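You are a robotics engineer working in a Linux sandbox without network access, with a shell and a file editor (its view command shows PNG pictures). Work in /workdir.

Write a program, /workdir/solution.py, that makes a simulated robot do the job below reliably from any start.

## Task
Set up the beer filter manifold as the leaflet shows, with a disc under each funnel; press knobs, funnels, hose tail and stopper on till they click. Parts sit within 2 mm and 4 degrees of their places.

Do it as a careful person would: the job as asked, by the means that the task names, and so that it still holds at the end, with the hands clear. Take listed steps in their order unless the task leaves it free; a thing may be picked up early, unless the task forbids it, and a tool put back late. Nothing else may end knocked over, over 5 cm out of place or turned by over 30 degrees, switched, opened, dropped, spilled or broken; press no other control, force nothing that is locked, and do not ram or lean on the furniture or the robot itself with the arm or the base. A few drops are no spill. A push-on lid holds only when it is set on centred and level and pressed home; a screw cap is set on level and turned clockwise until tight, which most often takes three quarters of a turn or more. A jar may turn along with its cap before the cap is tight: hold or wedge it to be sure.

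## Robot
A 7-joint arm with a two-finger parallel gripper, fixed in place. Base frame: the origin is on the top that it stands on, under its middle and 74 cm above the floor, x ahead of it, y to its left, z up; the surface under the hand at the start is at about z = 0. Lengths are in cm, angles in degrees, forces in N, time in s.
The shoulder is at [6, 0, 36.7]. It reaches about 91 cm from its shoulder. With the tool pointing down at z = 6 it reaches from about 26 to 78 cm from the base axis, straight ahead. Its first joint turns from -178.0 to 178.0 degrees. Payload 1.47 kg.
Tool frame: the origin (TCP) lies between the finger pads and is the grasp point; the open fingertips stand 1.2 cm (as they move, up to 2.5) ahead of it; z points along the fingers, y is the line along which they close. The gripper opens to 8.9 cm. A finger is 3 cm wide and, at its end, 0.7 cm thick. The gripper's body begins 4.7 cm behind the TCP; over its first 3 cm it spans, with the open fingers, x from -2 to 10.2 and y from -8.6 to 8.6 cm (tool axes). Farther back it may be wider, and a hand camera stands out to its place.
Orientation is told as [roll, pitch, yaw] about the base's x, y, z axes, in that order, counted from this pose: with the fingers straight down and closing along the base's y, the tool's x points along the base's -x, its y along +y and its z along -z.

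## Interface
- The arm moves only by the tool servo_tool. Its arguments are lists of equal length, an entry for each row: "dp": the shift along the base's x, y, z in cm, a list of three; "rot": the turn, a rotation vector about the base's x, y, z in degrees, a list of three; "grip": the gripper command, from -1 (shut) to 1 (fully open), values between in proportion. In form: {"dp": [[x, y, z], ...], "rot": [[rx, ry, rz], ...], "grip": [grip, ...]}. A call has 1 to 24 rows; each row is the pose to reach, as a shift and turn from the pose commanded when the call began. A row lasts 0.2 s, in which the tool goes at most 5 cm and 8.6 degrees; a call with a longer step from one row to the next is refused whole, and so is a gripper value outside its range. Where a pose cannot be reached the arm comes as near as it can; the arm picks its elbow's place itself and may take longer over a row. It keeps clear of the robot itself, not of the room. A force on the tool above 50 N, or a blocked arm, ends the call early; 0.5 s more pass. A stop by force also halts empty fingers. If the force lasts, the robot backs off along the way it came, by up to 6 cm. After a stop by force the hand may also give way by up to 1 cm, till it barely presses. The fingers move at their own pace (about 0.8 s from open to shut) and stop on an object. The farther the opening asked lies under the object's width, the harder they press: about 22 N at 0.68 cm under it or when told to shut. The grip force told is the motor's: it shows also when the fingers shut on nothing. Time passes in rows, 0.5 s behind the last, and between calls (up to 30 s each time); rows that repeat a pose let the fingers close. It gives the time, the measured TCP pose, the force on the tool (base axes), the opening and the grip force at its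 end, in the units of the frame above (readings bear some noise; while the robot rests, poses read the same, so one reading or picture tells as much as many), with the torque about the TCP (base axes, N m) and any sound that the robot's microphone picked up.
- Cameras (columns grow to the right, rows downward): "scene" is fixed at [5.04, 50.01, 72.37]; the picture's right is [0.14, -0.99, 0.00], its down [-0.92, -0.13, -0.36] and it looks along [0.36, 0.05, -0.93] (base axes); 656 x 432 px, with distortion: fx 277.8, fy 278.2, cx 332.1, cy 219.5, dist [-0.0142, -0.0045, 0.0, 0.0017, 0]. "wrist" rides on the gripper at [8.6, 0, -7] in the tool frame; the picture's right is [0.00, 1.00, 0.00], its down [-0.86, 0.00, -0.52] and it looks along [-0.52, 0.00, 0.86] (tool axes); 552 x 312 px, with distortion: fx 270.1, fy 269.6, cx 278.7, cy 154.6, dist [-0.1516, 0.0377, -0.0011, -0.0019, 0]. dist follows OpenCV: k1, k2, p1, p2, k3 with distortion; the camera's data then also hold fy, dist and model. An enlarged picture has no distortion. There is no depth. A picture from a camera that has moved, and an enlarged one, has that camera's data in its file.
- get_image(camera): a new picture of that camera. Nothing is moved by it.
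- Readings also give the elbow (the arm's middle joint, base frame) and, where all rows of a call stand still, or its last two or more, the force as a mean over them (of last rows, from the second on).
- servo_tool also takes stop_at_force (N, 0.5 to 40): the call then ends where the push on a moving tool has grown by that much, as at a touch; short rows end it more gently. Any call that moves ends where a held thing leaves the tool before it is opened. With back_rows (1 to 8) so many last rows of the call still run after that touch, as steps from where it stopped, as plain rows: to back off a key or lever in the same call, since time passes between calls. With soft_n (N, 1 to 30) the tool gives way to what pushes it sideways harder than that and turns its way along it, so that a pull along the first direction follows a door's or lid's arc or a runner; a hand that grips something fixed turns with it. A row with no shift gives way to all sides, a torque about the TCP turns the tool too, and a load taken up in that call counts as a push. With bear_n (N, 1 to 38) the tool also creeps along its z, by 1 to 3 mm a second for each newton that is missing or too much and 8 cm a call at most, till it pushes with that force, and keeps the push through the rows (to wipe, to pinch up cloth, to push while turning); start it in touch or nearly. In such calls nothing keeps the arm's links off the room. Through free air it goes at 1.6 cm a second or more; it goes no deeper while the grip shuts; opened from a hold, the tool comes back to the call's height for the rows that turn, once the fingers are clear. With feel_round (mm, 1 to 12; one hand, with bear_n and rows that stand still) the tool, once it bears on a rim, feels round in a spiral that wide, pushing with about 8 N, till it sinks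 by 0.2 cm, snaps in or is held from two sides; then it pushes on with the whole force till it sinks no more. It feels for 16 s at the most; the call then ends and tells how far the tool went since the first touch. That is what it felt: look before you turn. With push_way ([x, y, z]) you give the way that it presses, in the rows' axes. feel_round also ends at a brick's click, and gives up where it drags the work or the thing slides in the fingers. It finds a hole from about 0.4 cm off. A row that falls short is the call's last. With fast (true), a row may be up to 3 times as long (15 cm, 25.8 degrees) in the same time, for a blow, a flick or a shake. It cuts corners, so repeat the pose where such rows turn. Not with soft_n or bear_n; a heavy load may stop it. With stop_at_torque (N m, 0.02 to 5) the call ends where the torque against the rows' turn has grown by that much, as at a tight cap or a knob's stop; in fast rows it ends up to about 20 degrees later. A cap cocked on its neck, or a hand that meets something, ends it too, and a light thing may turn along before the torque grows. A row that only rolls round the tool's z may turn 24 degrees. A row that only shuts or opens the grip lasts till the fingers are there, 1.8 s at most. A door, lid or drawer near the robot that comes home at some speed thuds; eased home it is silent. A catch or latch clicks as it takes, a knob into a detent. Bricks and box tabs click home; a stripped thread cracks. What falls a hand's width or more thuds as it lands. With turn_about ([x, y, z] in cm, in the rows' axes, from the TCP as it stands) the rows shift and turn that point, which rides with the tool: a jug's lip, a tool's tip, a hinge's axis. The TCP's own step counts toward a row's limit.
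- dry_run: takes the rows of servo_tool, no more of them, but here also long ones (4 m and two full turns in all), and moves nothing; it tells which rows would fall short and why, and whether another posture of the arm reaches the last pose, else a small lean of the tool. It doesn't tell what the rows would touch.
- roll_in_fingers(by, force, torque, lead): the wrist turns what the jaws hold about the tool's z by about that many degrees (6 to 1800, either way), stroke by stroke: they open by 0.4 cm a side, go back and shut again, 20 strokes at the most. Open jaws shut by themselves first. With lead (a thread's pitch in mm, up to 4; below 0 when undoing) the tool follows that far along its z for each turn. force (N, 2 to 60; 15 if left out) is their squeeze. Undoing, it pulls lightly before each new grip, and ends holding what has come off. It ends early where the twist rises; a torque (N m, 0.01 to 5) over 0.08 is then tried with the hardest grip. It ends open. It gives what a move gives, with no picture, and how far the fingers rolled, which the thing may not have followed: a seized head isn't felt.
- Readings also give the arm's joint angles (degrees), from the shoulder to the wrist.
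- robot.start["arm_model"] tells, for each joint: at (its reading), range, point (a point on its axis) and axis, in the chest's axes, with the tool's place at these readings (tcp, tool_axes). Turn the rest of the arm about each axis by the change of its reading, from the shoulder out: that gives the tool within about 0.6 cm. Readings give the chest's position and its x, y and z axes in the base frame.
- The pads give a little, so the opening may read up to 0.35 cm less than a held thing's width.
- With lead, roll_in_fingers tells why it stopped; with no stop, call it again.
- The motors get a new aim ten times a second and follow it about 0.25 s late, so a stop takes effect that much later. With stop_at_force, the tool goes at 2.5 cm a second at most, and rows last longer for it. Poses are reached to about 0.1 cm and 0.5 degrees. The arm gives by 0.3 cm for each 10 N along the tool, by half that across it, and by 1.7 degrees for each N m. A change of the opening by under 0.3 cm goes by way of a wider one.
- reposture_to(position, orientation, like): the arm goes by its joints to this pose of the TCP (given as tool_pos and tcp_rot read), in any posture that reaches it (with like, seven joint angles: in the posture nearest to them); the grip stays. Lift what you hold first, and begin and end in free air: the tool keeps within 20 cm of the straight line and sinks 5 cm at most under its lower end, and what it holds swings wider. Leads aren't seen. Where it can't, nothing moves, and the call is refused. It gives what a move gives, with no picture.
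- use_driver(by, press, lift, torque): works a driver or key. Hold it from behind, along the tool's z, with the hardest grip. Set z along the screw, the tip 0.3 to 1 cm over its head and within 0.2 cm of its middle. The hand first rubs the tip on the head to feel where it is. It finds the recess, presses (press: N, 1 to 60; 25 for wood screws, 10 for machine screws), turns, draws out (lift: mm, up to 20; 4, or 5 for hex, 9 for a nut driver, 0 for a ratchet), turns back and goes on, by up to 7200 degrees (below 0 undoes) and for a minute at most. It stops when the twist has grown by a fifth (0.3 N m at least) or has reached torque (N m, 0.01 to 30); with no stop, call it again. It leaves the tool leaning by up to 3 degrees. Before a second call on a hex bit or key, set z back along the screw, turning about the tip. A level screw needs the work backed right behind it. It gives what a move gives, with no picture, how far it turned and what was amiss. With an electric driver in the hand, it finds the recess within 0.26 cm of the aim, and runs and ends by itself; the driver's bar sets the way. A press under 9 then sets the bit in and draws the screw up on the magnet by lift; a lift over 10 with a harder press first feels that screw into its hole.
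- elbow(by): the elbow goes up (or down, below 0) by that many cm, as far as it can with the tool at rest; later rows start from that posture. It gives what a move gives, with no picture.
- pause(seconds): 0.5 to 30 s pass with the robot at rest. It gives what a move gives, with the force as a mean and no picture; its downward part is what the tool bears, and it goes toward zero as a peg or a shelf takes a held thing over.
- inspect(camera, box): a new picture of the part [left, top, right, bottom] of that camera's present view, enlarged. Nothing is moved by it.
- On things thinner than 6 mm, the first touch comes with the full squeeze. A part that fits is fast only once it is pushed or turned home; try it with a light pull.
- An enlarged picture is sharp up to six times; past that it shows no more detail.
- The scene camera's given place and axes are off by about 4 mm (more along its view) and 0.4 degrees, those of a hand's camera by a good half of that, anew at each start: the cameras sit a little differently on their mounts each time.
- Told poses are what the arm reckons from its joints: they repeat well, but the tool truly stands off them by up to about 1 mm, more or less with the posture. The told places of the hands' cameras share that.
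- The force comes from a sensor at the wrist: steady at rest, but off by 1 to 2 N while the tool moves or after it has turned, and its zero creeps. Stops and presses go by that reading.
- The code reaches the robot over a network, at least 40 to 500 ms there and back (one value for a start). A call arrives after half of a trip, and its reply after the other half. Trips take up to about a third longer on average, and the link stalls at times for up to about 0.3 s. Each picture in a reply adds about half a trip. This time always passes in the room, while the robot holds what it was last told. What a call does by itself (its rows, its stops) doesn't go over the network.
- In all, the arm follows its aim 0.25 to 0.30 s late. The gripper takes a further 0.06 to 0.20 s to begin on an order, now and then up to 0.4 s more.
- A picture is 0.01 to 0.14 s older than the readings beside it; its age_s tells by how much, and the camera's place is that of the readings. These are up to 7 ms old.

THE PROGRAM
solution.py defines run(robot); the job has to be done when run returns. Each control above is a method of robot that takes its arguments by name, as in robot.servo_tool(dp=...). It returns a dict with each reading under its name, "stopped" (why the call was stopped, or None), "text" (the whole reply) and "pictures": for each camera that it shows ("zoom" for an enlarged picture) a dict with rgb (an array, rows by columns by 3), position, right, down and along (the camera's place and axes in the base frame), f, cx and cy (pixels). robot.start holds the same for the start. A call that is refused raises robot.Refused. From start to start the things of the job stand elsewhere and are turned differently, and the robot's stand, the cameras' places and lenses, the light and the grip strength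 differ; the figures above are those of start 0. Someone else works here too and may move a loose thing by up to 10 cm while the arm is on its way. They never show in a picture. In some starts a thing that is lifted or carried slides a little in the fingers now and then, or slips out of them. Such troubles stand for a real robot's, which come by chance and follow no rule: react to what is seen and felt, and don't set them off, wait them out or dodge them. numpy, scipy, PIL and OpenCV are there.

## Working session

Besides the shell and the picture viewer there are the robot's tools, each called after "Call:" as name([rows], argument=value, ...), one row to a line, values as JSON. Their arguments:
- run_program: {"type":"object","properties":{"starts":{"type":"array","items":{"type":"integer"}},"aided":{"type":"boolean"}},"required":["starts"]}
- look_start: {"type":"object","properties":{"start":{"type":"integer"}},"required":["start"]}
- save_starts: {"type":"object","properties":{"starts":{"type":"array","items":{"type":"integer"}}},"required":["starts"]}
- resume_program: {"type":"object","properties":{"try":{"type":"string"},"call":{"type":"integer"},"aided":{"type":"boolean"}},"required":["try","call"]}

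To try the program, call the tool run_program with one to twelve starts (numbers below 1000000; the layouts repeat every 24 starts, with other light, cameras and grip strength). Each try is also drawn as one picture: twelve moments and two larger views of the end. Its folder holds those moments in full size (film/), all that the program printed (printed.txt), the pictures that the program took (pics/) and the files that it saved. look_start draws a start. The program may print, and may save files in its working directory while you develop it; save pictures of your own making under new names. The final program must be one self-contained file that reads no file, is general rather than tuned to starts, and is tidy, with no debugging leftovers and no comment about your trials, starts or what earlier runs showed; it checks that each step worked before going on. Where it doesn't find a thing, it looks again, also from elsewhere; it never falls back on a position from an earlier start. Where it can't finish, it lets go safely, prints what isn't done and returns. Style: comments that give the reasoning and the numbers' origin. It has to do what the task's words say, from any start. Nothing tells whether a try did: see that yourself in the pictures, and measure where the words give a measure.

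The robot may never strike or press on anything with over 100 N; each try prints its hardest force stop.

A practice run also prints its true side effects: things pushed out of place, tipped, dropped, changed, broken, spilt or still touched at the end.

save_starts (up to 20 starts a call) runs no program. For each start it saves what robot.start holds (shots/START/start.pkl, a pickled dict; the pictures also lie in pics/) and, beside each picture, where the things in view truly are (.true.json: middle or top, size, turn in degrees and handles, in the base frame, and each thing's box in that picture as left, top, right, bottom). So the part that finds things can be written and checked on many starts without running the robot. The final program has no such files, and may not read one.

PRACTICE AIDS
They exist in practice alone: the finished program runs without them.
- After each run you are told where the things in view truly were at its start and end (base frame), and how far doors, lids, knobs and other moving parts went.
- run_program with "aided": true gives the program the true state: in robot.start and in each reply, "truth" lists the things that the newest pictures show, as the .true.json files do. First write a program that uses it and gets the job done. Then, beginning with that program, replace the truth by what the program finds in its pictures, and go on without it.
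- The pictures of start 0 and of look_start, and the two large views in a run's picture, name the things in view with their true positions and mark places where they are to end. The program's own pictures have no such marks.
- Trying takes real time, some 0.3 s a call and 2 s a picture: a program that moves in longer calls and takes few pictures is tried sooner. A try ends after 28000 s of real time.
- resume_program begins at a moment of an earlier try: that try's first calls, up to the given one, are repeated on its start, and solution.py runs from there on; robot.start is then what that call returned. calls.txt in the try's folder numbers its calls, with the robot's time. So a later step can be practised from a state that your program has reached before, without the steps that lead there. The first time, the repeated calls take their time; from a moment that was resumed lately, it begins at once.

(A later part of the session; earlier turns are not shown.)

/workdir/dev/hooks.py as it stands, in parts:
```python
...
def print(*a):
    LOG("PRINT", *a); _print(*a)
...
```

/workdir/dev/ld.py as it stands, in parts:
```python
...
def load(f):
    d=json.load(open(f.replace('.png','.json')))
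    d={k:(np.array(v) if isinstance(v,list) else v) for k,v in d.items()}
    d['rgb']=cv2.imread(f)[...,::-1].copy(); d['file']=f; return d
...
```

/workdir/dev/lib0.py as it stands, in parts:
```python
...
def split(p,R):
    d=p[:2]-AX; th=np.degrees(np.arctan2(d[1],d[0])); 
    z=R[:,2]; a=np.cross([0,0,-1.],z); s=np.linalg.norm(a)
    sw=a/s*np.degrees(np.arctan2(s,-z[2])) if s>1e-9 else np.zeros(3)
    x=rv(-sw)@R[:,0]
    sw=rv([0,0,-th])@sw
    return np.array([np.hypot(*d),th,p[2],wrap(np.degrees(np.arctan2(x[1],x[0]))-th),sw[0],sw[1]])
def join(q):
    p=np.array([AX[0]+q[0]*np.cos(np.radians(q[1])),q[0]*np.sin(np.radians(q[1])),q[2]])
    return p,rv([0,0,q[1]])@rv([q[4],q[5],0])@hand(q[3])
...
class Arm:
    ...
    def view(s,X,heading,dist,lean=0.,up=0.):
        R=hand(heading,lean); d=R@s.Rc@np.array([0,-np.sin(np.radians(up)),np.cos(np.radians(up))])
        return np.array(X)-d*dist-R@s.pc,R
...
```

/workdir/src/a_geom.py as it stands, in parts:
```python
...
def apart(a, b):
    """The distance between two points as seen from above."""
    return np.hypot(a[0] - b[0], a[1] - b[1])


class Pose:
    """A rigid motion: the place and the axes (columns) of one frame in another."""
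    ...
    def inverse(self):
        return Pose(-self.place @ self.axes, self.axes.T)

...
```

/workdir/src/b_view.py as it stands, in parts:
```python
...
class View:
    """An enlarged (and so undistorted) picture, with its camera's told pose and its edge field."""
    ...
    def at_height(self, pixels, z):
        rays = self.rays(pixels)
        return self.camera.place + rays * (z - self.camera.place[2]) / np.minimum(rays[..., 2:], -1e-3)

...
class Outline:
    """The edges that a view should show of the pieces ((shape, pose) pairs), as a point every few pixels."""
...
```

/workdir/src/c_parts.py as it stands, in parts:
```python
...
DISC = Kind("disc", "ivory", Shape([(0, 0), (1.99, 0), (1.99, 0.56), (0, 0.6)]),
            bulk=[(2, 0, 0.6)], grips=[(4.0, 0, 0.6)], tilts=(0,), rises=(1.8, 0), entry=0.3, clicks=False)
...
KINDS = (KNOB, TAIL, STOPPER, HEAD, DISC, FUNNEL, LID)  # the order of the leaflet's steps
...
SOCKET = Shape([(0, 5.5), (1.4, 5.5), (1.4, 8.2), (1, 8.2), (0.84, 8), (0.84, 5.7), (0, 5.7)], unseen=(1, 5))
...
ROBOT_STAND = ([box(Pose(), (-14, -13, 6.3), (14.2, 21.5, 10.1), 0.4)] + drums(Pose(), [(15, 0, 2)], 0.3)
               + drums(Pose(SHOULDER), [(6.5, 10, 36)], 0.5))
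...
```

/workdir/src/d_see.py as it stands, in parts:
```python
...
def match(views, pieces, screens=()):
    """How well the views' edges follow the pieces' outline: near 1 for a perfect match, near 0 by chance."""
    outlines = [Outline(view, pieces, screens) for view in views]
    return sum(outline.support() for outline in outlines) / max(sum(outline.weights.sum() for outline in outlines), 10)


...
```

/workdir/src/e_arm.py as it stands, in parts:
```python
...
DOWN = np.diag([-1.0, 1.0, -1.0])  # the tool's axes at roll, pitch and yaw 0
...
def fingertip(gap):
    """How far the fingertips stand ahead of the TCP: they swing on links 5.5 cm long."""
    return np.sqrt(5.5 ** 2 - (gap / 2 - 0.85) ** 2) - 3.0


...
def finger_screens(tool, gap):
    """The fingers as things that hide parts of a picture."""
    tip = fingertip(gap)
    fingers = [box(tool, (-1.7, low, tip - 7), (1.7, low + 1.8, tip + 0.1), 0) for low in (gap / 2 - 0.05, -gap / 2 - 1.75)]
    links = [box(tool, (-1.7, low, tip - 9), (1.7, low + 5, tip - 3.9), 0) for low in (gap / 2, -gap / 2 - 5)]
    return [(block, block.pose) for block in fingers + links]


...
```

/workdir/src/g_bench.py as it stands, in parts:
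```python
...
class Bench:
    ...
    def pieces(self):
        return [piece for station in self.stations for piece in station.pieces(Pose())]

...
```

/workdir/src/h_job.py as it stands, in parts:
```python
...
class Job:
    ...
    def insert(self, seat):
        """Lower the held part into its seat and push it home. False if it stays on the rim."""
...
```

```bash
cd /workdir && ls runs | tail -20; ls runs/021_start4 | head -100; grep -n -i -A12 "PLAN disc" runs/021_start4/log.txt | cut -c1-220 | head -90
```

```text
011_start6
011_start7
011_start8
011_start9
012_start0
013_start0
014_start0
015_start0
016_start2
016_start3
016_start6
016_start7
017_start6
018_start6
019_start6
020_start6
021_start1
021_start4
021_start5
021_start8
calls.txt
film
film.png
log.txt
m078_lookknob.jpg
m081_lookknob.jpg
m096_lookknob.jpg
m099_lookknob.jpg
m110_seat.jpg
m113_loadknob.jpg
m122_checkknob.jpg
m127_lookknob.jpg
m130_lookknob.jpg
m141_seat.jpg
m144_loadknob.jpg
m153_checkknob.jpg
m158_lookknob.jpg
m161_lookknob.jpg
m170_seat.jpg
m173_loadknob.jpg
m180_checkknob.jpg
m184_looktail.jpg
m187_looktail.jpg
m197_seat.jpg
m200_loadtail.jpg
m209_checktail.jpg
m213_lookpper.jpg
m216_lookpper.jpg
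m225_seat.jpg
m228_loadpper.jpg
m237_checkpper.jpg
m242_lookhead.jpg
m245_lookhead.jpg
m256_seat.jpg
m261_loadhead.jpg
m269_checkhead.jpg
m275_lookhead.jpg
m278_lookhead.jpg
m292_seat.jpg
m295_loadhead.jpg
m303_checkhead.jpg
m308_lookhead.jpg
m311_lookhead.jpg
m322_seat.jpg
m325_loadhead.jpg
m334_checkhead.jpg
m338_lookdisc.jpg
m341_lookdisc.jpg
m351_seat.jpg
m354_loaddisc.jpg
m362_checkdisc.jpg
m367_lookdisc.jpg
m370_lookdisc.jpg
m379_seat.jpg
m382_loaddisc.jpg
m388_checkdisc.jpg
m393_lookdisc.jpg
m396_lookdisc.jpg
m406_seat.jpg
m409_loaddisc.jpg
m418_checkdisc.jpg
m423_looknnel.jpg
m426_looknnel.jpg
m437_seat.jpg
m440_seat.jpg
m443_loadnnel.jpg
m449_seat.jpg
m452_seat.jpg
m455_loadnnel.jpg
m461_seat.jpg
m464_seat.jpg
m467_loadnnel.jpg
m471_loadnnel.jpg
m491_looknnel.jpg
m494_looknnel.jpg
m502_seat.jpg
m505_seat.jpg
m508_loadnnel.jpg
m514_seat.jpg
m517_seat.jpg
m518_loadnnel.jpg
m578_looknnel.jpg
m581_looknnel.jpg
m589_seat.jpg
m592_loadnnel.jpg
m598_seat.jpg
m601_loadnnel.jpg
m607_seat.jpg
m610_loadnnel.jpg
m614_loadnnel.jpg
m626_looknnel.jpg
m629_looknnel.jpg
m640_seat.jpg
m643_loadnnel.jpg
m649_seat.jpg
m652_loadnnel.jpg
m658_seat.jpg
m661_loadnnel.jpg
m665_loadnnel.jpg
m677_looknnel.jpg
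83:[ 361  518s #334] PLAN disc [33.05, -14.72, 1.8] t0 -> left socket a0 w4.0 tip [0.0, -0.9] gaps 0.3 3.98
84-[ 363  522s #338]   look 0.98 d [0.05, -0.03, 0.0] tilt 0.0 low 1.8 along% 0.68
85-[ 365  527s #341]   look 0.96 d [-0.06, -0.04, 0.0] tilt 0.0 low 1.8 along% 0.8
86-[ 370  536s #345]   took err [0.02, -0.01, -0.02] gap 3.93 F [-0.3, 0.7, 0.7]
87-[ 377  545s #351]   seat True 0.72 d [0.02, 0.0]
88-[ 379  548s #354]   load 0.71 d [-0.9, 0.02, 0.43] turn [-0.32, 5.76, -0.0]
89-[ 384  554s #359]   insert True [-0.13, -0.03, -0.93] F [-0.65, 0.15, -0.84] []
90-[ 386  558s #362]   check disc True flat 0.56 [0.15, -0.12] free 0.73 along% -5.44 tilt 1.46
91:[ 386  558s #362] PLAN disc [33.87, -22.7, 1.8] t0 -> middle socket a0 w4.0 tip [0.0, -0.9] gaps 0.3 4.42
92-[ 390  564s #367]   look 0.98 d [-0.0, -0.01, 0.0] tilt 0.0 low 1.8 along% 0.71
93-[ 392  569s #370]   look 0.96 d [0.01, -0.02, 0.0] tilt 0.0 low 1.8 along% 0.91
94-[ 398  578s #374]   took err [0.0, 0.02, 0.0] gap 3.87 F [-0.1, 0.1, 0.2]
95-[ 404  584s #379]   seat True 0.8 d [0.05, 0.0]
96-[ 406  586s #382]   load 0.68 d [-0.73, 0.01, 0.43] turn [-0.52, 3.44, 0.0]
97-[ 410  591s #385]   insert True [-0.06, -0.02, -0.87] F [0.0, -0.36, -0.2] []
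98-[ 413  595s #388]   check disc True flat 0.79 [0.1, -0.15] free 0.81 along% -4.77 tilt 1.28
99:[ 413  595s #388] PLAN disc [34.67, -30.63, 1.8] t0 -> right socket a0 w4.0 tip [0.0, -0.9] gaps 0.3 4.0
100-[ 416  601s #393]   look 0.96 d [-0.01, -0.02, 0.0] tilt 0.0 low 1.8 along% 0.7
101-[ 419  605s #396]   look 0.96 d [0.01, -0.01, 0.0] tilt 0.0 low 1.8 along% 0.85
102-[ 425  616s #402]   took err [-0.02, 0.0, -0.02] gap 3.87 F [0.0, -0.3, -0.2]
103-[ 431  621s #406]   seat True 0.85 d [-0.05, -0.0]
104-[ 434  624s #409]   load 0.65 d [-0.82, 0.02, 0.47] turn [-0.1, 5.0, -0.0]
105-[ 439  632s #415]   insert True [-0.15, -0.05, -0.91] F [0.15, -0.15, -0.12] []
106-[ 441  636s #418]   check disc True flat 0.61 [0.07, -0.16] free 0.75 along% -5.12 tilt 4.4
107-[ 442  636s #418] PLAN funnel [12.21, 36.49, 0.0] t0 -> left socket a0 w5.6 tip [0.0, 4.3] gaps 6.13 4.81
108-[ 445  643s #423]   look 0.9 d [0.09, 0.06, 0.0] tilt 0.0 low 0.0 along% -0.18
109-[ 448  648s #426]   look 0.83 d [0.04, 0.0, 0.0] tilt 0.0 low 0.0 along% -0.24
110-[ 455  660s #433]   took err [0.05, -0.09, -0.0] gap 5.52 F [0.0, -0.4, -0.4]
111-[ 459  664s #437]   seat False 0.37 d [0.0, 0.0]
```

```bash
cd /workdir && cat dev/sheet.py | head -20; python dev/sheet.py /tmp/a.png 3 1.0 runs/021_start4/m341_lookdisc.jpg runs/021_start4/m354_loaddisc.jpg runs/021_start4/m362_checkdisc.jpg runs/021_start4/m382_loaddisc.jpg runs/021_start4/m388_checkdisc.jpg runs/021_start4/m418_checkdisc.jpg; ls runs/021_start4/pics | sed -n 1,10p; ls runs/021_start4/pics | wc -l
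```

```text
import sys,cv2,numpy as np
def sheet(files,out,cols=3,scale=1.0,label=True):
    ims=[cv2.imread(f) for f in files]
    ims=[cv2.resize(i,None,fx=scale,fy=scale,interpolation=cv2.INTER_AREA if scale<1 else cv2.INTER_CUBIC) for i in ims]
    h=max(i.shape[0] for i in ims);w=max(i.shape[1] for i in ims)
    rows=(len(ims)+cols-1)//cols
    S=np.zeros((rows*h,cols*w,3),np.uint8)
    for k,i in enumerate(ims):
        if label: cv2.putText(i,files[k][-34:],(4,14),0,0.45,(0,255,255),1)
        S[k//cols*h:k//cols*h+i.shape[0],k%cols*w:k%cols*w+i.shape[1]]=i
    cv2.imwrite(out,S)
if __name__=='__main__':
    sheet(sys.argv[4:],sys.argv[1],int(sys.argv[2]),float(sys.argv[3]))
000_scene.json
000_scene.png
000_wrist.json
000_wrist.png
007_zoom.json
007_zoom.png
008_zoom.json
008_zoom.png
012_zoom.json
012_zoom.png
328
```

View /tmp/a.png

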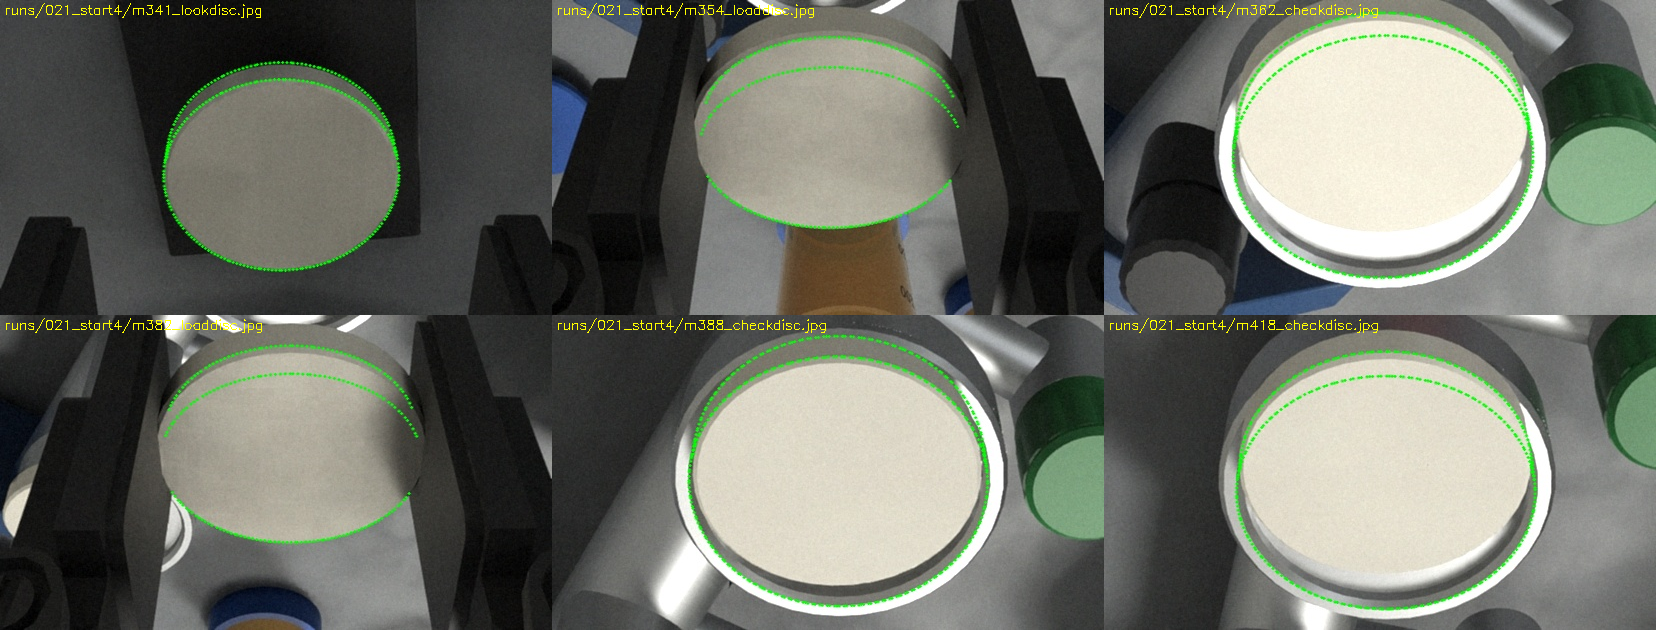

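```bash
cd /workdir && cat dev/off.py; ls runs/021_start4/pics | grep -E "^(35[0-9]|36[0-2])"; cat runs/021_start4/pics/354_zoom.json; ls runs/021_start4/*.pkl; for r in runs/0{13,14,15,16,21}_*; do echo $r; grep -E "check disc" $r/log.txt | cut -c1-150; done
```

```text
"""offline helpers: exec the src files and load survey views"""
import sys,glob,json,os,time
sys.path.insert(0,'/workdir/dev'); from ld import load
for _f in sorted(glob.glob('/workdir/src/[a-d]*.py')): exec(compile(open(_f).read(),_f,'exec'))
def rundir(s): return '/workdir/runs/010_start0' if s==0 else f'/workdir/runs/011_start{s}'
def pics(s): return [load(f) for f in sorted(glob.glob(rundir(s)+'/pics/*_zoom.png'))]
def truth(s):
    T={}
    for f in glob.glob(f'/workdir/shots/{s}/pics/*true.json'):
        for t in json.load(open(f))['things']: T[(t['name'],tuple(t['centre']))]=t
    return list(T.values())
def draw(view,pts,col=(0,255,0),im=None,k=2,gain=1.3):
    if im is None: im=np.ascontiguousarray(cv2.resize(np.clip(view.rgb[...,::-1]*gain,0,255).astype(np.uint8),None,fx=k,fy=k,interpolation=cv2.INTER_CUBIC))
    for u in view.pixels(pts): cv2.circle(im,(int((u[0]+.5)*k*16-8),int((u[1]+.5)*k*16-8)),10,col,-1,cv2.LINE_AA,4)
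    return im
def toldof(p): return Pose(p['position'],np.array([p[k] for k in ('right','down','along')]).T)
def getviews(s):
    rig=Rig(); V=[View(p,toldof(p),rig) for p in pics(s)]
    ring=np.array([SHOULDER+r*level(a) for r in range(22,50,2) for a in range(-90,91,2)])
    c=np.vstack([sample(v.rgb,v.pixels(ring[v.shows(ring)])) for v in V])
    rig.cast=np.median(c/c.mean(1,keepdims=True),0).astype(np.float32)
    return rig,V
def patch(v,X,pieces,half=4,size=250):
    u=v.pixels(np.array(X)[None])[0]; r=half*v.scale(X); k=size/2/r
    M=np.array([[k,0,size/2-u[0]*k],[0,k,size/2-u[1]*k]])
    im=np.clip(cv2.warpAffine(v.picture['rgb'][...,::-1],M,(size,size),flags=cv2.INTER_CUBIC)*1.5,0,255).astype(np.uint8)
    if pieces:
        for p in Outline(v,pieces).pixels: cv2.circle(im,tuple(((p*k+M[:,2])*16).astype(int).tolist()),14,(0,255,0),-1,cv2.LINE_AA,4)
    return im
def grid_sheet(ims,cols,out='/workdir/dev/s.png'):
    ims=ims+[ims[0]*0]*(-len(ims)%cols)
    cv2.imwrite(out,np.vstack([np.hstack(ims[i:i+cols]) for i in range(0,len(ims),cols)]))
350_zoom.json
350_zoom.png
362_zoom.json
362_zoom.png
runs/021_start4/state001.pkl
runs/021_start4/state082.pkl
runs/021_start4/state122.pkl
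runs/021_start4/state153.pkl
runs/021_start4/state180.pkl
runs/021_start4/state209.pkl
runs/021_start4/state237.pkl
runs/021_start4/state269.pkl
runs/021_start4/state303.pkl
runs/021_start4/state334.pkl
runs/021_start4/state362.pkl
runs/021_start4/state388.pkl
runs/021_start4/state418.pkl
runs/021_start4/state470.pkl
runs/021_start4/state481.pkl
runs/021_start4/state517.pkl
runs/021_start4/state524.pkl
runs/021_start4/state613.pkl
runs/021_start4/state622.pkl
runs/021_start4/state664.pkl
runs/021_start4/state673.pkl
runs/021_start4/state716.pkl
runs/021_start4/state724.pkl
runs/021_start4/state763.pkl
runs/013_start0
runs/014_start0
runs/015_start0
runs/016_start2
[ 537  652s #412]   check disc True flat 0.79 [0.03, 0.0] free 0.97 along% 0.26 tilt 0.22
[ 565  696s #444]   check disc True flat 0.88 [0.04, -0.02] free 0.98 along% 0.2 tilt 0.31
[ 591  739s #475]   check disc True flat 0.88 [0.01, -0.05] free 0.99 along% 0.21 tilt 0.52
runs/016_start3
[ 863 1032s #609]   check disc True flat 0.9 [0.1, -0.04] free 0.99 along% 0.29 tilt 0.26
[ 890 1078s #640]   check disc True flat 0.88 [-0.03, -0.09] free 0.98 along% 0.21 tilt 0.21
[ 916 1124s #671]   check disc True flat 0.86 [-0.05, -0.16] free 0.99 along% 0.48 tilt 0.58
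runs/016_start6
[ 567  712s #443]   check disc True flat 0.87 [0.01, 0.05] free 0.99 along% 0.24 tilt 0.29
[ 593  751s #471]   check disc True flat 0.83 [0.01, 0.05] free 0.99 along% 0.43 tilt 0.3
runs/016_start7
[ 521  670s #437]   check disc True flat 0.74 [-0.0, 0.01] free 0.99 along% 0.82 tilt 0.41
[ 544  706s #462]   check disc True flat 0.89 [0.03, 0.07] free 0.99 along% 0.19 tilt 0.41
[ 570  744s #487]   check disc True flat 0.77 [-0.0, 0.03] free 0.91 along% 0.31 tilt 0.23
runs/021_start1
[ 342  536s #330]   check disc True flat 0.89 [-0.0, -0.03] free 0.99 along% 0.52 tilt 0.5
[ 374  585s #359]   check disc True flat 0.9 [-0.09, -0.09] free 0.9 along% -0.01 tilt 3.01
[ 400  623s #384]   check disc False flat 0.7 [-0.01, -0.21] free 0.7 along% -4.51 tilt 2.15
[ 402  627s #387]   check disc True flat 0.57 [-0.01, -0.17] free 0.7 along% -4.08 tilt 2.56
runs/021_start4
[ 386  558s #362]   check disc True flat 0.56 [0.15, -0.12] free 0.73 along% -5.44 tilt 1.46
[ 413  595s #388]   check disc True flat 0.79 [0.1, -0.15] free 0.81 along% -4.77 tilt 1.28
[ 441  636s #418]   check disc True flat 0.61 [0.07, -0.16] free 0.75 along% -5.12 tilt 4.4
runs/021_start5
[ 312  459s #343]   check disc False flat 0.64 [0.13, -0.19] free 0.72 along% -4.19 tilt 3.66
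[ 314  462s #346]   check disc False flat 0.37 [0.04, -0.06] free 0.51 along% -0.77 tilt 1.86
[ 322  473s #354]   check disc False flat 0.62 [0.13, -0.18] free 0.75 along% -4.93 tilt 5.43
runs/021_start8
[ 308  458s #348]   check disc True flat 0.76 [-0.0, 0.05] free 0.92 along% 0.69 tilt 0.33
[ 335  496s #376]   check disc True flat 0.72 [-0.03, 0.01] free 0.96 along% 0.67 tilt 0.15
[ 362  536s #406]   check disc True flat 0.69 [-0.06, 0.11] free 0.72 along% 0.91 tilt 3.33cat: runs/021_start4/pics/354_zoom.json: No such file or directory
```

```bash
cd /workdir && python dev/brief.py runs/021_start1 runs/021_start5 runs/021_start8 | cut -c1-200 | head -120
```

```text
===== runs/021_start1
   #72 found 17; weak:  
#242 PLAN filter head [20.15, -29.57, 1.0] t0 -> middle socket a0 w4.8 tip [0.0, 3.48] gaps 0.7 2.47
   #248 look 0.73 d [-0.01, -0.01, -0.56] tilt 0.0 low 0.44 along% 0.0 
   #251 look 0.81 d [0.03, 0.04, -0.01] tilt 0.0 low 0.43 along% 0.0 
#305 PLAN disc [30.77, -14.66, 1.8] t0 -> left socket a0 w4.0 tip [0.0, -0.9] gaps 0.3 4.77
   #327 insert True [-0.02, -0.01, -1.27] F [0.12, 0.39, -0.4] [] 
#330 PLAN disc [32.4, -22.49, 1.8] t0 -> middle socket a0 w4.0 tip [0.0, -0.9] gaps 0.3 4.72
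   #356 insert True [-0.03, -0.0, -1.26] F [-0.28, -0.24, -0.39] [] 
#359 PLAN disc [34.07, -30.3, 1.8] t0 -> right socket a0 w4.0 tip [0.0, -0.9] gaps 0.3 4.33
   #378 load 0.7 d [-0.99, -0.01, 0.57] turn [-0.17, 5.1, -0.0] 
   #381 insert True [-0.1, -0.04, -0.81] F [0.59, 0.54, -0.66] [] 
   #384 check disc False flat 0.7 [-0.01, -0.21] free 0.7 along% -4.51 tilt 2.15 
   #384 PRINT Looking again, as the disc is not home. 
   #387 check disc True flat 0.57 [-0.01, -0.17] free 0.7 along% -4.08 tilt 2.56 
#447 PLAN funnel [29.99, 57.71, 0.0] t0 -> right socket a0 w5.6 tip [0.0, 4.3] gaps 11.1 4.35
   #468 seat True 0.42 d [-0.05, -0.06] 
   #478 FEEL [0.12, -0.28, 0.3] 
   #480 insert True [0.16, -0.35, -0.28] F [-2.62, 2.19, -1.41] [] 
   #483 check funnel False flat 0.32 [0.02, 0.24] free 0.39 along% -1.88 tilt 2.01 
   #488 PRESSED [] 
   #491 check funnel False flat 0.21 [0.02, 0.12] free 0.25 along% 0.09 tilt 1.65 
   #491 PRINT Looking again, as the funnel is not home. 
   #494 check funnel False flat 0.21 [0.01, 0.12] free 0.23 along% -0.59 tilt 1.49 
   #494 PRINT Looking again, as the funnel is not home. 
   #504 look_round [30.51, 2.69, 10.1] gone [] new [] 
   #551 found 3; weak:  
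   #551 PRINT Looking again, as no funnel showed. 
   #597 found 3; weak:  
   #597 PRINT Looking again, as no funnel showed. 
   #643 found 3; weak:  
   #643 PRINT Looking again, as no funnel showed. 
   #689 found 3; weak:  
   #689 PRINT Looking again, as no funnel showed. 
   #735 found 3; weak:  
   #735 PRINT Looking again, as no funnel showed. 
   #781 found 3; weak:  
   #781 PRINT Looking again, as no funnel showed. 
   #827 found 3; weak:  
   #827 PRINT Looking again, as no funnel showed. 
   #873 found 3; weak:  
   #873 PRINT Looking again, as no funnel showed. 
   #919 found 3; weak:  
   #919 PRINT Looking again, as no funnel showed. 
   #965 found 3; weak:  
   #965 PRINT Looking again, as no funnel showed. 
   #965 PRINT Stopped, as a funnel could not be put on. 
   #967 PRINT Not done: the lid on the left socket. 
   #967 PRINT Not done: the lid on the middle socket. 
   #967 PRINT Not done: the funnel on the right socket. 
   #967 PRINT Not done: the lid on the right socket. 
   #967 END (962s)
===== runs/021_start5
   #73 found 17; weak:  
#216 PLAN filter head [54.67, -28.59, 1.0] t0 -> left socket a0 w4.8 tip [0.0, 3.48] gaps 4.29 2.49
   #223 look 0.76 d [0.29, -0.06, -1.0] tilt 0.0 low -0.0 along% 0.27 
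   #224 PRINT Looking again, as the filter head lies otherwise than it seemed. 
#315 PLAN disc [33.6, -23.08, 1.8] t0 -> left socket a0 w4.0 tip [0.0, -0.9] gaps 0.3 4.07
   #334 load 0.68 d [-0.72, 0.03, 0.48] turn [-0.64, 4.06, 0.0] 
   #340 insert True [-0.1, -0.09, -0.91] F [-0.19, -0.62, -0.38] [] 
   #343 check disc False flat 0.64 [0.13, -0.19] free 0.72 along% -4.19 tilt 3.66 
   #343 PRINT Looking again, as the disc is not home. 
   #346 check disc False flat 0.37 [0.04, -0.06] free 0.51 along% -0.77 tilt 1.86 
   #351 PRESSED [] 
   #354 check disc False flat 0.62 [0.13, -0.18] free 0.75 along% -4.93 tilt 5.43 
   #354 PRINT Looking again, as the disc is not home. 
   #364 look_round [32.41, 12.17, 10.58] gone [('disc', [32.6, 11.8, 11.7])] new [] 
#364 PLAN disc [33.58, -31.05, 1.8] t0 -> left socket a0 w4.0 tip [0.0, -0.9] gaps 0.3 4.45
   #389 insert False [-0.03, -0.03, -1.67] F [-0.51, 0.22, -1.31] [] 
   #396 load 0.71 d [0.01, 0.02, 0.65] turn [-0.36, -0.13, -0.01] 
   #398 insert False [-0.0, -0.05, -1.02] F [-0.11, -0.26, -0.4] [] 
   #407 insert False [-0.03, -0.06, -0.91] F [0.46, -0.35, 0.31] [] 
   #408 PRINT Looking again, as the disc did not go into its seat. 
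#416 PLAN disc [33.56, -39.03, 1.8] t0 -> left socket a0 w4.0 tip [0.0, -0.9] gaps 0.3 4.67
   #444 insert False [-0.07, 0.03, -1.69] F [0.44, 0.33, -0.51] [] 
   #453 insert False [-0.06, -0.03, -1.41] F [0.17, -0.23, 0.2] [] 
   #467 FEEL [-0.31, -0.1, -0.01] 
   #468 insert False [-0.28, -0.12, -1.29] F [-0.01, 0.28, -1.8] [] 
   #469 PRINT Looking again, as the disc did not go into its seat. 
#479 PLAN disc [4.68, -37.97, 0.6] t0 -> left socket a0 w4.0 tip [0.0, -0.45] gaps 11.37 4.16
   #483 look 0.95 d [-0.17, 0.09, -0.6] tilt 0.0 low 0.0 along% 1.08 
   #489 PRINT Looking again, as the hand did not get to the disc. 
   #499 look_round [4.51, -37.88, 0.3] gone [] new [] 
#499 PLAN disc [4.53, -37.89, 0.0] t0 -> left socket a0 w4.0 tip [0.0, 0.15] gaps 11.91 4.13
   #529 FEEL [0.17, -0.09, 0.04] 
   #530 insert False [0.23, -0.1, -0.46] F [-0.12, 0.49, -2.0] [] 
   #544 FEEL [0.05, -0.03, 0.04] 
   #545 insert False [0.14, -0.06, -0.43] F [-0.35, 0.31, -2.11] [] 
   #559 FEEL [0.12, -0.09, 0.05] 
   #560 insert False [0.19, -0.13, -0.43] F [-0.15, 0.04, -1.71] [] 
   #561 PRINT Looking again, as the disc did not go into its seat. 
#571 PLAN disc [4.74, -38.04, -0.14] t0 -> left socket a0 w4.0 tip [0.0, 0.3] gaps 11.27 4.07
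   #601 FEEL [0.09, -0.08, 0.05] 
   #602 insert False [0.11, -0.02, -0.55] F [-0.8, 0.27, -1.48] [] 
   #614 FEEL [0.0, -0.05, 0.05] 
   #615 insert False [0.02, -0.06, -0.57] F [-0.79, 0.67, -2.16] [] 
   #626 FEEL [0.02, -0.01, 0.03] 
   #627 insert False [-0.01, 0.0, -0.56] F [-0.28, 0.26, -1.88] [] 
   #628 PRINT Looking again, as the disc did not go into its seat. 
#638 PLAN disc [4.63, -38.05, -0.05] t0 -> left socket a0 w4.0 tip [0.0, 0.2] gaps 9.41 4.01
   #668 FEEL [0.03, 0.1, 0.02] 
   #669 insert False [0.06, 0.14, -0.57] F [-0.6, 0.12, -1.59] [] 
   #682 FEEL [0.11, 0.06, 0.04] 
   #683 insert False [0.12, 0.1, -0.56] F [-0.7, 0.32, -1.67] [] 
   #695 FEEL [0.06, 0.08, 0.01] 
   #696 insert False [0.12, 0.1, -0.56] F [-0.12, 0.08, -1.4] [] 
   #697 PRINT Looking again, as the disc did not go into its seat. 
   #697 PRINT Stopped, as a disc could not be put on. 
   #709 PRINT Not done: the disc on the left socket. 
   #709 PRINT Not done: the funnel on the left socket. 
   #709 PRINT Not done: the lid on the left socket. 
   #709 PRINT Not done: the disc on the middle socket. 
   #709 PRINT Not done: the funnel on the middle socket. 
   #709 PRINT Not done: the lid on the middle socket. 
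   #709 PRINT Not done: the disc on the right socket. 
   #709 PRINT Not done: the funnel on the right socket. 
   #709 PRINT Not done: the lid on the right socket. 
   #709 END (920s)
===== runs/021_start8
   #74 found 17; weak:  
```

```bash
cd /workdir && for r in runs/021_*; do echo $r; ls $r/pics | grep zoom.png | sed 's/_zoom.png//' | tr '\n' ' ' | cut -c1-900; echo; ls $r | grep -E "(load|check)disc" | tr '\n' ' '; echo; done; sed -n 348,365p runs/021_start4/calls.txt | cut -c1-160; cat dev/ld.py; du -sh runs; df -h /workdir | tail -1
```

```text
runs/021_start1
006 008 011 015 016 020 023 024 028 032 033 036 040 041 045 048 049 053 056 057 063 067 072 076 082 089 096 099 1002 1005 1006 1009 1012 1013 1016 1020 1021 1024 1027 1028 108 111 119 124 127 140 143 152 159 162 175 178 188 193 197 208 211 220 225 229 239 242 249 254 257 268 271 281 287 291 301 305 314 321 324 337 340 348 352 356 365 368 375 380 383 396 399 405 411 414 422 425 432 435 440 443 454 457 466 471 474 488 491 497 503 506 519 522 535 544 547 551 554 557 561 562 565 569 570 573 576 577 580 583 584 587 590 591 594 597 598 601 604 605 609 610 613 616 617 620 623 624 627 630 631 634 637 638 641 644 645 648 651 652 656 657 660 663 664 667 670 671 674 677 678 681 684 685 688 691 692 695 698 699 703 704 707 710 711 714 717 718 721 724 725 728 731 732 735 738 739 742 745 746 750 751 754 757 758 761 764 765 768 771 772 775 778 779 782 785 786 789 792 793 796 798 801 804 805 808 811 812 

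m324_loaddisc.jpg m330_checkdisc.jpg m353_loaddisc.jpg m359_checkdisc.jpg m378_loaddisc.jpg m384_checkdisc.jpg m387_checkdisc.jpg 
runs/021_start4
007 008 012 015 016 020 023 025 028 032 033 036 040 041 044 048 049 052 056 057 062 066 071 075 081 088 094 097 104 107 111 115 119 131 135 145 150 154 166 170 180 185 189 199 202 210 214 217 228 231 241 245 249 258 261 271 277 280 292 297 306 312 315 330 333 342 347 350 362 365 375 379 382 393 396 404 409 412 422 425 431 436 440 450 453 462 468 471 482 485 489 495 498 501 507 510 513 518 538 542 550 553 556 562 566 567 576 577 580 583 584 587 590 591 594 597 598 602 605 606 609 612 613 616 619 620 628 631 640 643 649 652 658 661 665 678 681 692 695 701 704 711 714 718 730 733 746 749 755 758 764 767 771 782 785 794 797 803 806 812 815 819 

m354_loaddisc.jpg m362_checkdisc.jpg m382_loaddisc.jpg m388_checkdisc.jpg m409_loaddisc.jpg m418_checkdisc.jpg 
runs/021_start5
006 007 010 014 015 018 022 023 026 030 031 034 038 039 042 046 047 050 054 055 061 065 070 073 080 086 091 095 104 108 115 121 125 137 140 151 156 160 170 174 182 186 189 201 204 214 219 222 235 239 248 256 261 265 279 282 292 298 301 312 315 325 330 333 342 345 355 359 362 372 375 384 387 396 400 403 407 413 416 428 431 437 440 446 449 453 470 473 485 488 494 497 504 507 517 531 534 542 545 548 552 555 568 572 584 587 600 603 614 627 630 644 647 659 662 673 676 683 697 700 713 716 729 732 743 746 755 

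m334_loaddisc.jpg m343_checkdisc.jpg m346_checkdisc.jpg m354_checkdisc.jpg m387_loaddisc.jpg m396_loaddisc.jpg m405_loaddisc.jpg m409_loaddisc.jpg m442_loaddisc.jpg m451_loaddisc.jpg m460_loaddisc.jpg m470_loaddisc.jpg m522_loaddisc.jpg m537_loaddisc.jpg m552_loaddisc.jpg m562_loaddisc.jpg m594_loaddisc.jpg m609_loaddisc.jpg m622_loaddisc.jpg m629_loaddisc.jpg m661_loaddisc.jpg m676_loaddisc.jpg m690_loaddisc.jpg m698_loaddisc.jpg 
runs/021_start8
007 008 012 015 016 020 023 024 028 031 032 036 039 040 044 047 048 052 055 056 062 066 071 074 081 087 092 096 108 111 118 126 130 143 147 154 162 165 175 178 185 191 194 205 208 218 225 230 233 244 247 257 260 265 268 279 282 288 293 296 307 310 319 325 328 343 346 356 362 365 376 379 389 393 396 406 409 418 423 426 437 440 449 455 458 470 474 480 485 488 500 503 512 517 520 530 533 542 548 551 563 566 572 578 581 589 592 600 607 610 621 624 633 637 640 643 

m339_loaddisc.jpg m348_checkdisc.jpg m367_loaddisc.jpg m376_checkdisc.jpg m397_loaddisc.jpg m406_checkdisc.jpg 
348 541.9 s reposture_to
349 543.8 s reposture_to
350 545.0 s pause
351 545.2 s inspect
352 546.5 s reposture_to
353 547.7 s pause
354 547.9 s inspect
355 548.3 s dry_run
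356 551.0 s servo_tool
357 552.0 s servo_tool
358 552.9 s servo_tool
359 554.5 s servo_tool
360 555.8 s servo_tool
361 557.9 s servo_tool
362 558.1 s inspect
363 559.5 s servo_tool
364 561.3 s reposture_to
365 563.0 s reposture_to
import json,cv2,numpy as np,glob
def load(f):
    d=json.load(open(f.replace('.png','.json')))
    d={k:(np.array(v) if isinstance(v,list) else v) for k,v in d.items()}
    d['rgb']=cv2.imread(f)[...,::-1].copy(); d['file']=f; return d
def Rc(p): return np.array([p['right'],p['down'],p['along']]).T
def proj(p,X):
    v=(np.asarray(X,float)-p['position'])@Rc(p); return v[...,:2]/v[...,2:]*p['f']+[p['cx'],p['cy']]
def ray(p,u): return Rc(p)@np.array([(u[0]-p['cx'])/p['f'],(u[1]-p['cy'])/p['f'],1])
def atz(p,u,z): d=ray(p,u); return p['position']+d*(z-p['position'][2])/d[2]
def tri(obs):
    A=np.zeros((3,3));b=np.zeros(3)
    for p,u in obs:
        d=ray(p,u);d/=np.linalg.norm(d);M=np.eye(3)-np.outer(d,d);A+=M;b+=M@p['position']
    return np.linalg.solve(A,b)
649M	runs
/dev/vda        252G  2.1G   80G   3% /
```

```bash
cd /workdir && cat > dev/rec.py <<'EOF'
"""recorded views of a run, by call number, with the Job state of that step"""
import sys,glob,re,pickle,os
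sys.path.insert(0,'/workdir/dev'); from ld import load
for _f in sorted(glob.glob('/workdir/src/[a-h]*.py')): exec(compile(open(_f).read(),_f,'exec'))
def toldof(p): return Pose(p['position'],np.array([p[k] for k in ('right','down','along')]).T)
def picture(run,call):
    calls=[int(l.split()[0]) for l in open(run+'/calls.txt') if l.strip().endswith('inspect')]
    files=sorted(glob.glob(run+'/pics/*_zoom.png'),key=lambda f:int(os.path.basename(f).split('_')[0]))
    return load(files[calls.index(call)])
def state(run,call):
    f=max((f for f in glob.glob(run+'/state*.pkl') if int(re.findall(r'\d+',f)[-1])<call),key=lambda f:int(re.findall(r'\d+',f)[-1]))
    g=globals(); c={n:v for n,v in g.items() if isinstance(v,(Kind,Shape,Block)) or isinstance(v,type)}
    c.update({"shape"+k.name:k.shape for k in KINDS}); c.update({"stand%d"%i:b for i,b in enumerate(ROBOT_STAND)}); c['robot']=None
    class U(pickle.Unpickler):
        def persistent_load(self,n): return c[n]
    return U(open(f,'rb')).load()
def view_at(run,call,gap):
    job=state(run,call); p=picture(run,call); told=toldof(p); tool=told@job.arm.mount.inverse()
    job.arm.tool,job.arm.gap=tool,gap
    return job,View(p,told,job.arm.rig,finger_screens(tool,gap))
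def lines(run,pat):
    return [(int(re.search(r'#(\d+)',l).group(1)),l.strip()) for l in open(run+'/log.txt') if re.search(pat,l)]
def marked(view,pieces,screens=(),text=''):
    im=np.ascontiguousarray(np.clip(view.picture["rgb"][...,::-1]*1.15,0,255).astype(np.uint8))
    for p in Outline(view,pieces,screens).pixels: cv2.circle(im,tuple((p*16).astype(int).tolist()),14,(0,255,0),-1,cv2.LINE_AA,4)
    cv2.putText(im,text,(4,300),0,0.55,(0,0,255),2); return im
def grid_sheet(ims,cols,out='/tmp/a.png',k=1.0):
    ims=[cv2.resize(i,(int(552*k),int(312*k)),interpolation=cv2.INTER_AREA) for i in ims]; ims=ims+[ims[0]*0]*(-len(ims)%cols)
    cv2.imwrite(out,np.vstack([np.hstack(ims[i:i+cols]) for i in range(0,len(ims),cols)]))
EOF
cat > dev/t20.py <<'EOF'
exec(open('/workdir/dev/rec.py').read())
ims=[]
for run in sorted(glob.glob('/workdir/runs/021_*')):
    for f in sorted(glob.glob(run+'/m*_loaddisc.jpg'))[:5]:
        n=int(re.findall(r'm(\d+)_',f)[-1]); job,v=view_at(run,n,3.9)
        pose=job.arm.tool@Pose((0,0,fingertip(4.0)-0.9),DOWN)
        ims.append(marked(v,[(DISC.shape,pose)],(),'%s %d %.2f'%(run[-1],n,match([v],[(DISC.shape,pose)]))))
grid_sheet(ims,4,k=0.75)
EOF
OMP_NUM_THREADS=1 python dev/t20.py
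```

```text
(no output)
```

View /tmp/a.png

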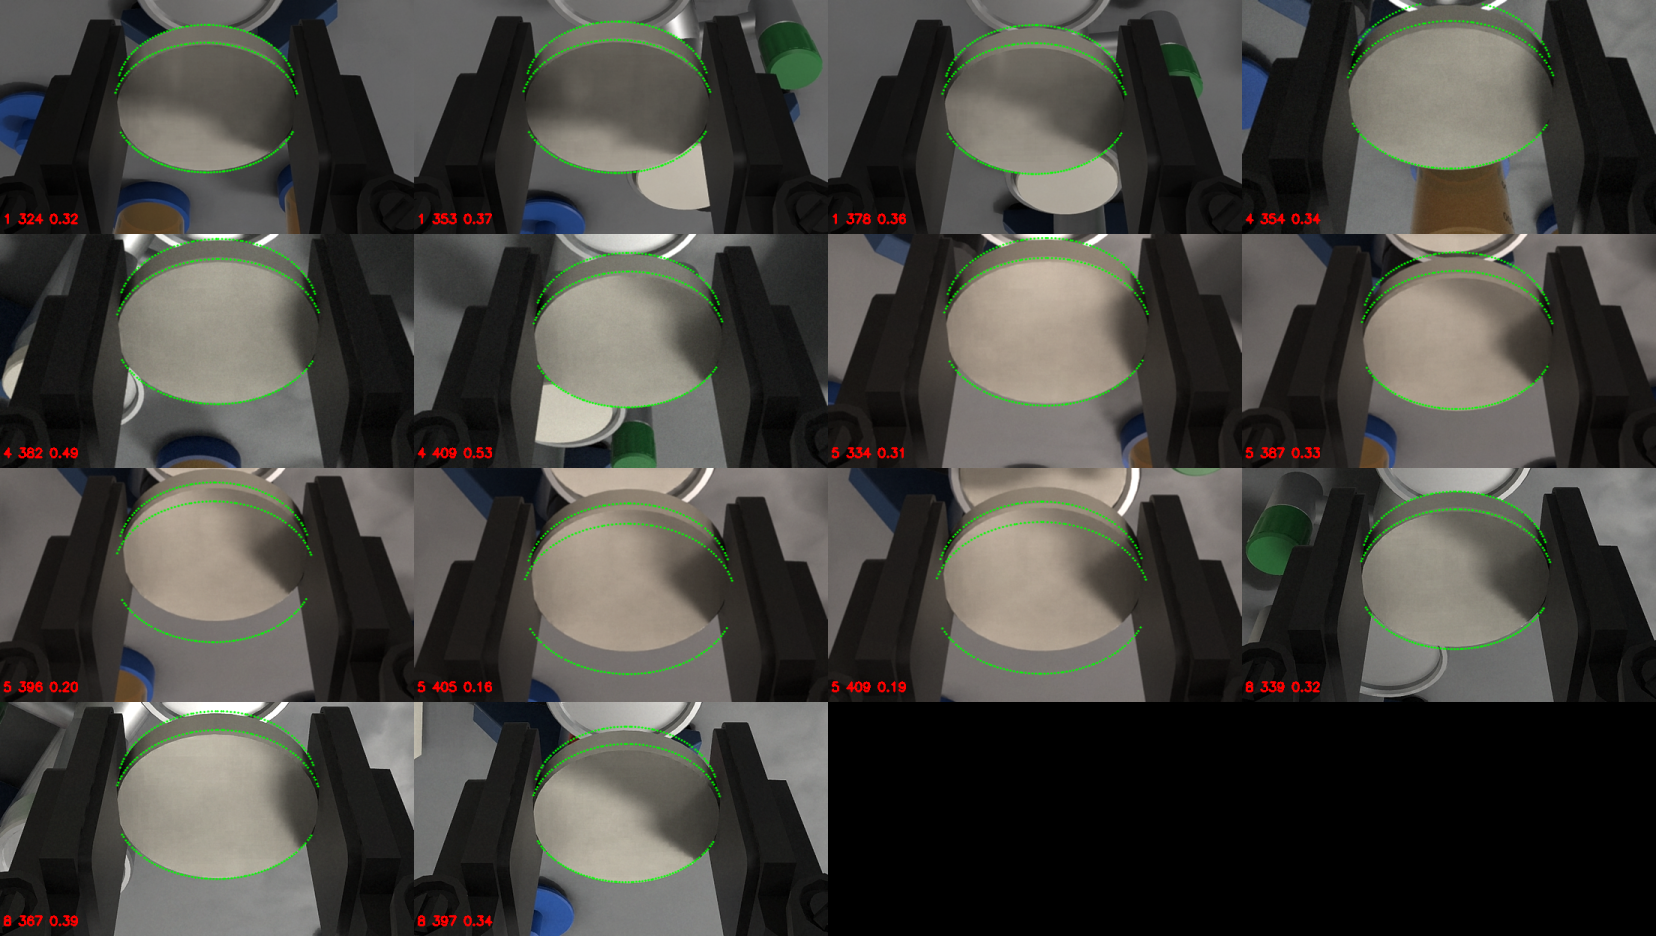

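```bash
cd /workdir && python - <<'EOF'
import glob,re,numpy as np
for f in sorted(glob.glob('runs/01[2-9]*/log.txt')+glob.glob('runs/02*/log.txt')):
    plan=''
    sc={}
    for l in open(f):
        if 'PLAN' in l: plan=l.split('PLAN')[1].strip(); kind=plan.split(' [')[0]; a=re.search(r' a(-?\d+)',plan).group(1)
        m=re.search(r'load ([\d.-]+) d (\[.*?\]) turn (\[.*?\])',l)
        if m:
            d=np.array(eval(m.group(2))); t=np.array(eval(m.group(3))); sc.setdefault(kind,[]).append(m.group(1))
            if np.linalg.norm(d)>0.25 or np.linalg.norm(t)>3: print(f[5:15],re.search(r'#\d+',l).group(0),kind,'a',a,m.group(1),d,t)
    print('   ',f[5:15],{k[-4:]:' '.join(v[:6]) for k,v in sc.items()})
EOF
```

```text
012_start0 #300 filter head a 0 0.84 [-0.17  0.2   0.06] [ 0.34 -0.42  0.  ]
012_start0 #329 filter head a 0 0.82 [-0.17  0.14  0.55] [ 0.16 -0.23 -0.  ]
012_start0 #356 disc a -13 0.76 [-0.21  0.16  0.1 ] [ 0.1   1.65 -0.02]
012_start0 #381 disc a 0 0.67 [-0.31  0.16  0.21] [ 0.4  -0.79  0.  ]
012_start0 #406 disc a 0 0.69 [-0.33  0.11  0.17] [ 0.1  -0.36  0.  ]
012_start0 #460 funnel a 0 0.71 [-0.2   0.26  0.56] [-1.21 -0.01 -0.  ]
012_start0 #484 funnel a 0 0.67 [0.1  0.02 1.34] [ 0.98 -3.19 -0.  ]
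    012_start0 {'knob': '0.75 0.8 0.86 0.79 0.76 0.71', 'tail': '0.68 0.7', 'pper': '0.7', 'head': '0.74 0.84 0.82', 'disc': '0.76 0.67 0.69', 'nnel': '0.87 0.71 0.67', 'lid': '0.86 0.85 0.84'}
    013_start0 {}
    014_start0 {}
015_start0 #140 valve knob a 0 0.8 [-0.01  0.   -0.06] [ 1.02  5.3  -0.04]
    015_start0 {'knob': '0.91 0.88 0.88 0.89 0.89 0.88'}
    016_start2 {'knob': '0.92 0.92 0.78', 'tail': '0.76', 'pper': '0.78', 'head': '0.75 0.7 0.64', 'disc': '0.78 0.79 0.77 0.77 0.7 0.75', 'nnel': '0.86 0.86 0.87', 'lid': '0.89 0.8 0.83'}
016_start3 #571 filter head a -25 0.7 [-0.26  0.    0.07] [ 0.06 -4.43 -0.03]
    016_start3 {'knob': '0.72 0.81 0.9', 'tail': '0.75', 'pper': '0.75', 'head': '0.82 0.82 0.7', 'disc': '0.69 0.67 0.77', 'nnel': '0.91 0.9 0.9', 'lid': '0.87 0.85 0.8'}
016_start6 #257 hose tail a -55 0.75 [-0.02 -0.03  0.63] [-0.26 -4.09  0.38]
    016_start6 {'knob': '0.88 0.77 0.82 0.72', 'tail': '0.75 0.75', 'pper': '0.73', 'head': '0.67 0.81 0.81', 'disc': '0.8 0.83'}
016_start7 #428 disc a 0 0.76 [-0.22  0.04  0.12] [ 0.42 -0.53 -0.  ]
    016_start7 {'knob': '0.91 0.85 0.82 0.88', 'tail': '0.84 0.73', 'pper': '0.75', 'head': '0.85 0.85 0.78', 'disc': '0.76 0.71 0.65', 'nnel': '0.9 0.92 0.87', 'lid': '0.91 0.81 0.91'}
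    017_start6 {}
    018_start6 {}
    019_start6 {}
    020_start6 {}
021_start1 #378 disc a 0 0.7 [-0.99 -0.01  0.57] [-0.17  5.1  -0.  ]
    021_start1 {'knob': '0.8 0.9 0.85', 'tail': '0.78', 'pper': '0.75', 'head': '0.77 0.73 0.77', 'disc': '0.75 0.72 0.7', 'nnel': '0.89 0.9 0.9'}
021_start4 #261 filter head a -40 0.72 [ 0.15 -0.04 -0.22] [-0.11 -0.01  0.09]
021_start4 #354 disc a 0 0.71 [-0.9   0.02  0.43] [-0.32  5.76 -0.  ]
021_start4 #382 disc a 0 0.68 [-0.73  0.01  0.43] [-0.52  3.44  0.  ]
021_start4 #409 disc a 0 0.65 [-0.82  0.02  0.47] [-0.1  5.  -0. ]
    021_start4 {'knob': '0.85 0.76 0.76', 'tail': '0.72', 'pper': '0.74', 'head': '0.72 0.82 0.83', 'disc': '0.71 0.68 0.65', 'nnel': '0.85 0.84 0.84 0.86 0.83 0.9'}
021_start5 #334 disc a 0 0.68 [-0.72  0.03  0.48] [-0.64  4.06  0.  ]
021_start5 #387 disc a 0 0.75 [-0.24 -0.01  0.11] [ 0.34 -0.82 -0.  ]
021_start5 #396 disc a 0 0.71 [0.01 0.02 0.65] [-0.36 -0.13 -0.01]
    021_start5 {'knob': '0.9 0.83 0.88', 'tail': '0.78', 'pper': '0.78', 'head': '0.87 0.85 0.87', 'disc': '0.68 0.75 0.71 0.74 0.73 0.77'}
    021_start8 {'knob': '0.89 0.88 0.85', 'tail': '0.8', 'pper': '0.63', 'head': '0.79 0.9 0.89', 'disc': '0.7 0.75 0.75', 'nnel': '0.85 0.89 0.9', 'lid': '0.84 0.8 0.79'}
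```

```bash
cd /workdir && cat > dev/t21.py <<'EOF'
exec(open('/workdir/dev/rec.py').read())
ims=[]
for run in sorted(glob.glob('/workdir/runs/021_*')):
    for n,l in lines(run,'check disc'):
        job,v=view_at(run,n,5.3); b=job.bench
        c=v.at_height(np.array([[276,156.]]),10.9)[0]
        st=min([s for s in b.stations if s.fitting is SOCKET],key=lambda s:apart(s.seat(b.manifold,1).place,c))
        seat=st.seat(b.manifold,1); below=st.pieces(b.manifold)[:2]
        ims.append(marked(v,[(DISC.shape,seat)],below,'%s %d %s'%(run[-1],n,l.split('free')[1])))
grid_sheet(ims,4,k=0.75)
EOF
OMP_NUM_THREADS=1 python dev/t21.py
```

```text
(no output)
```

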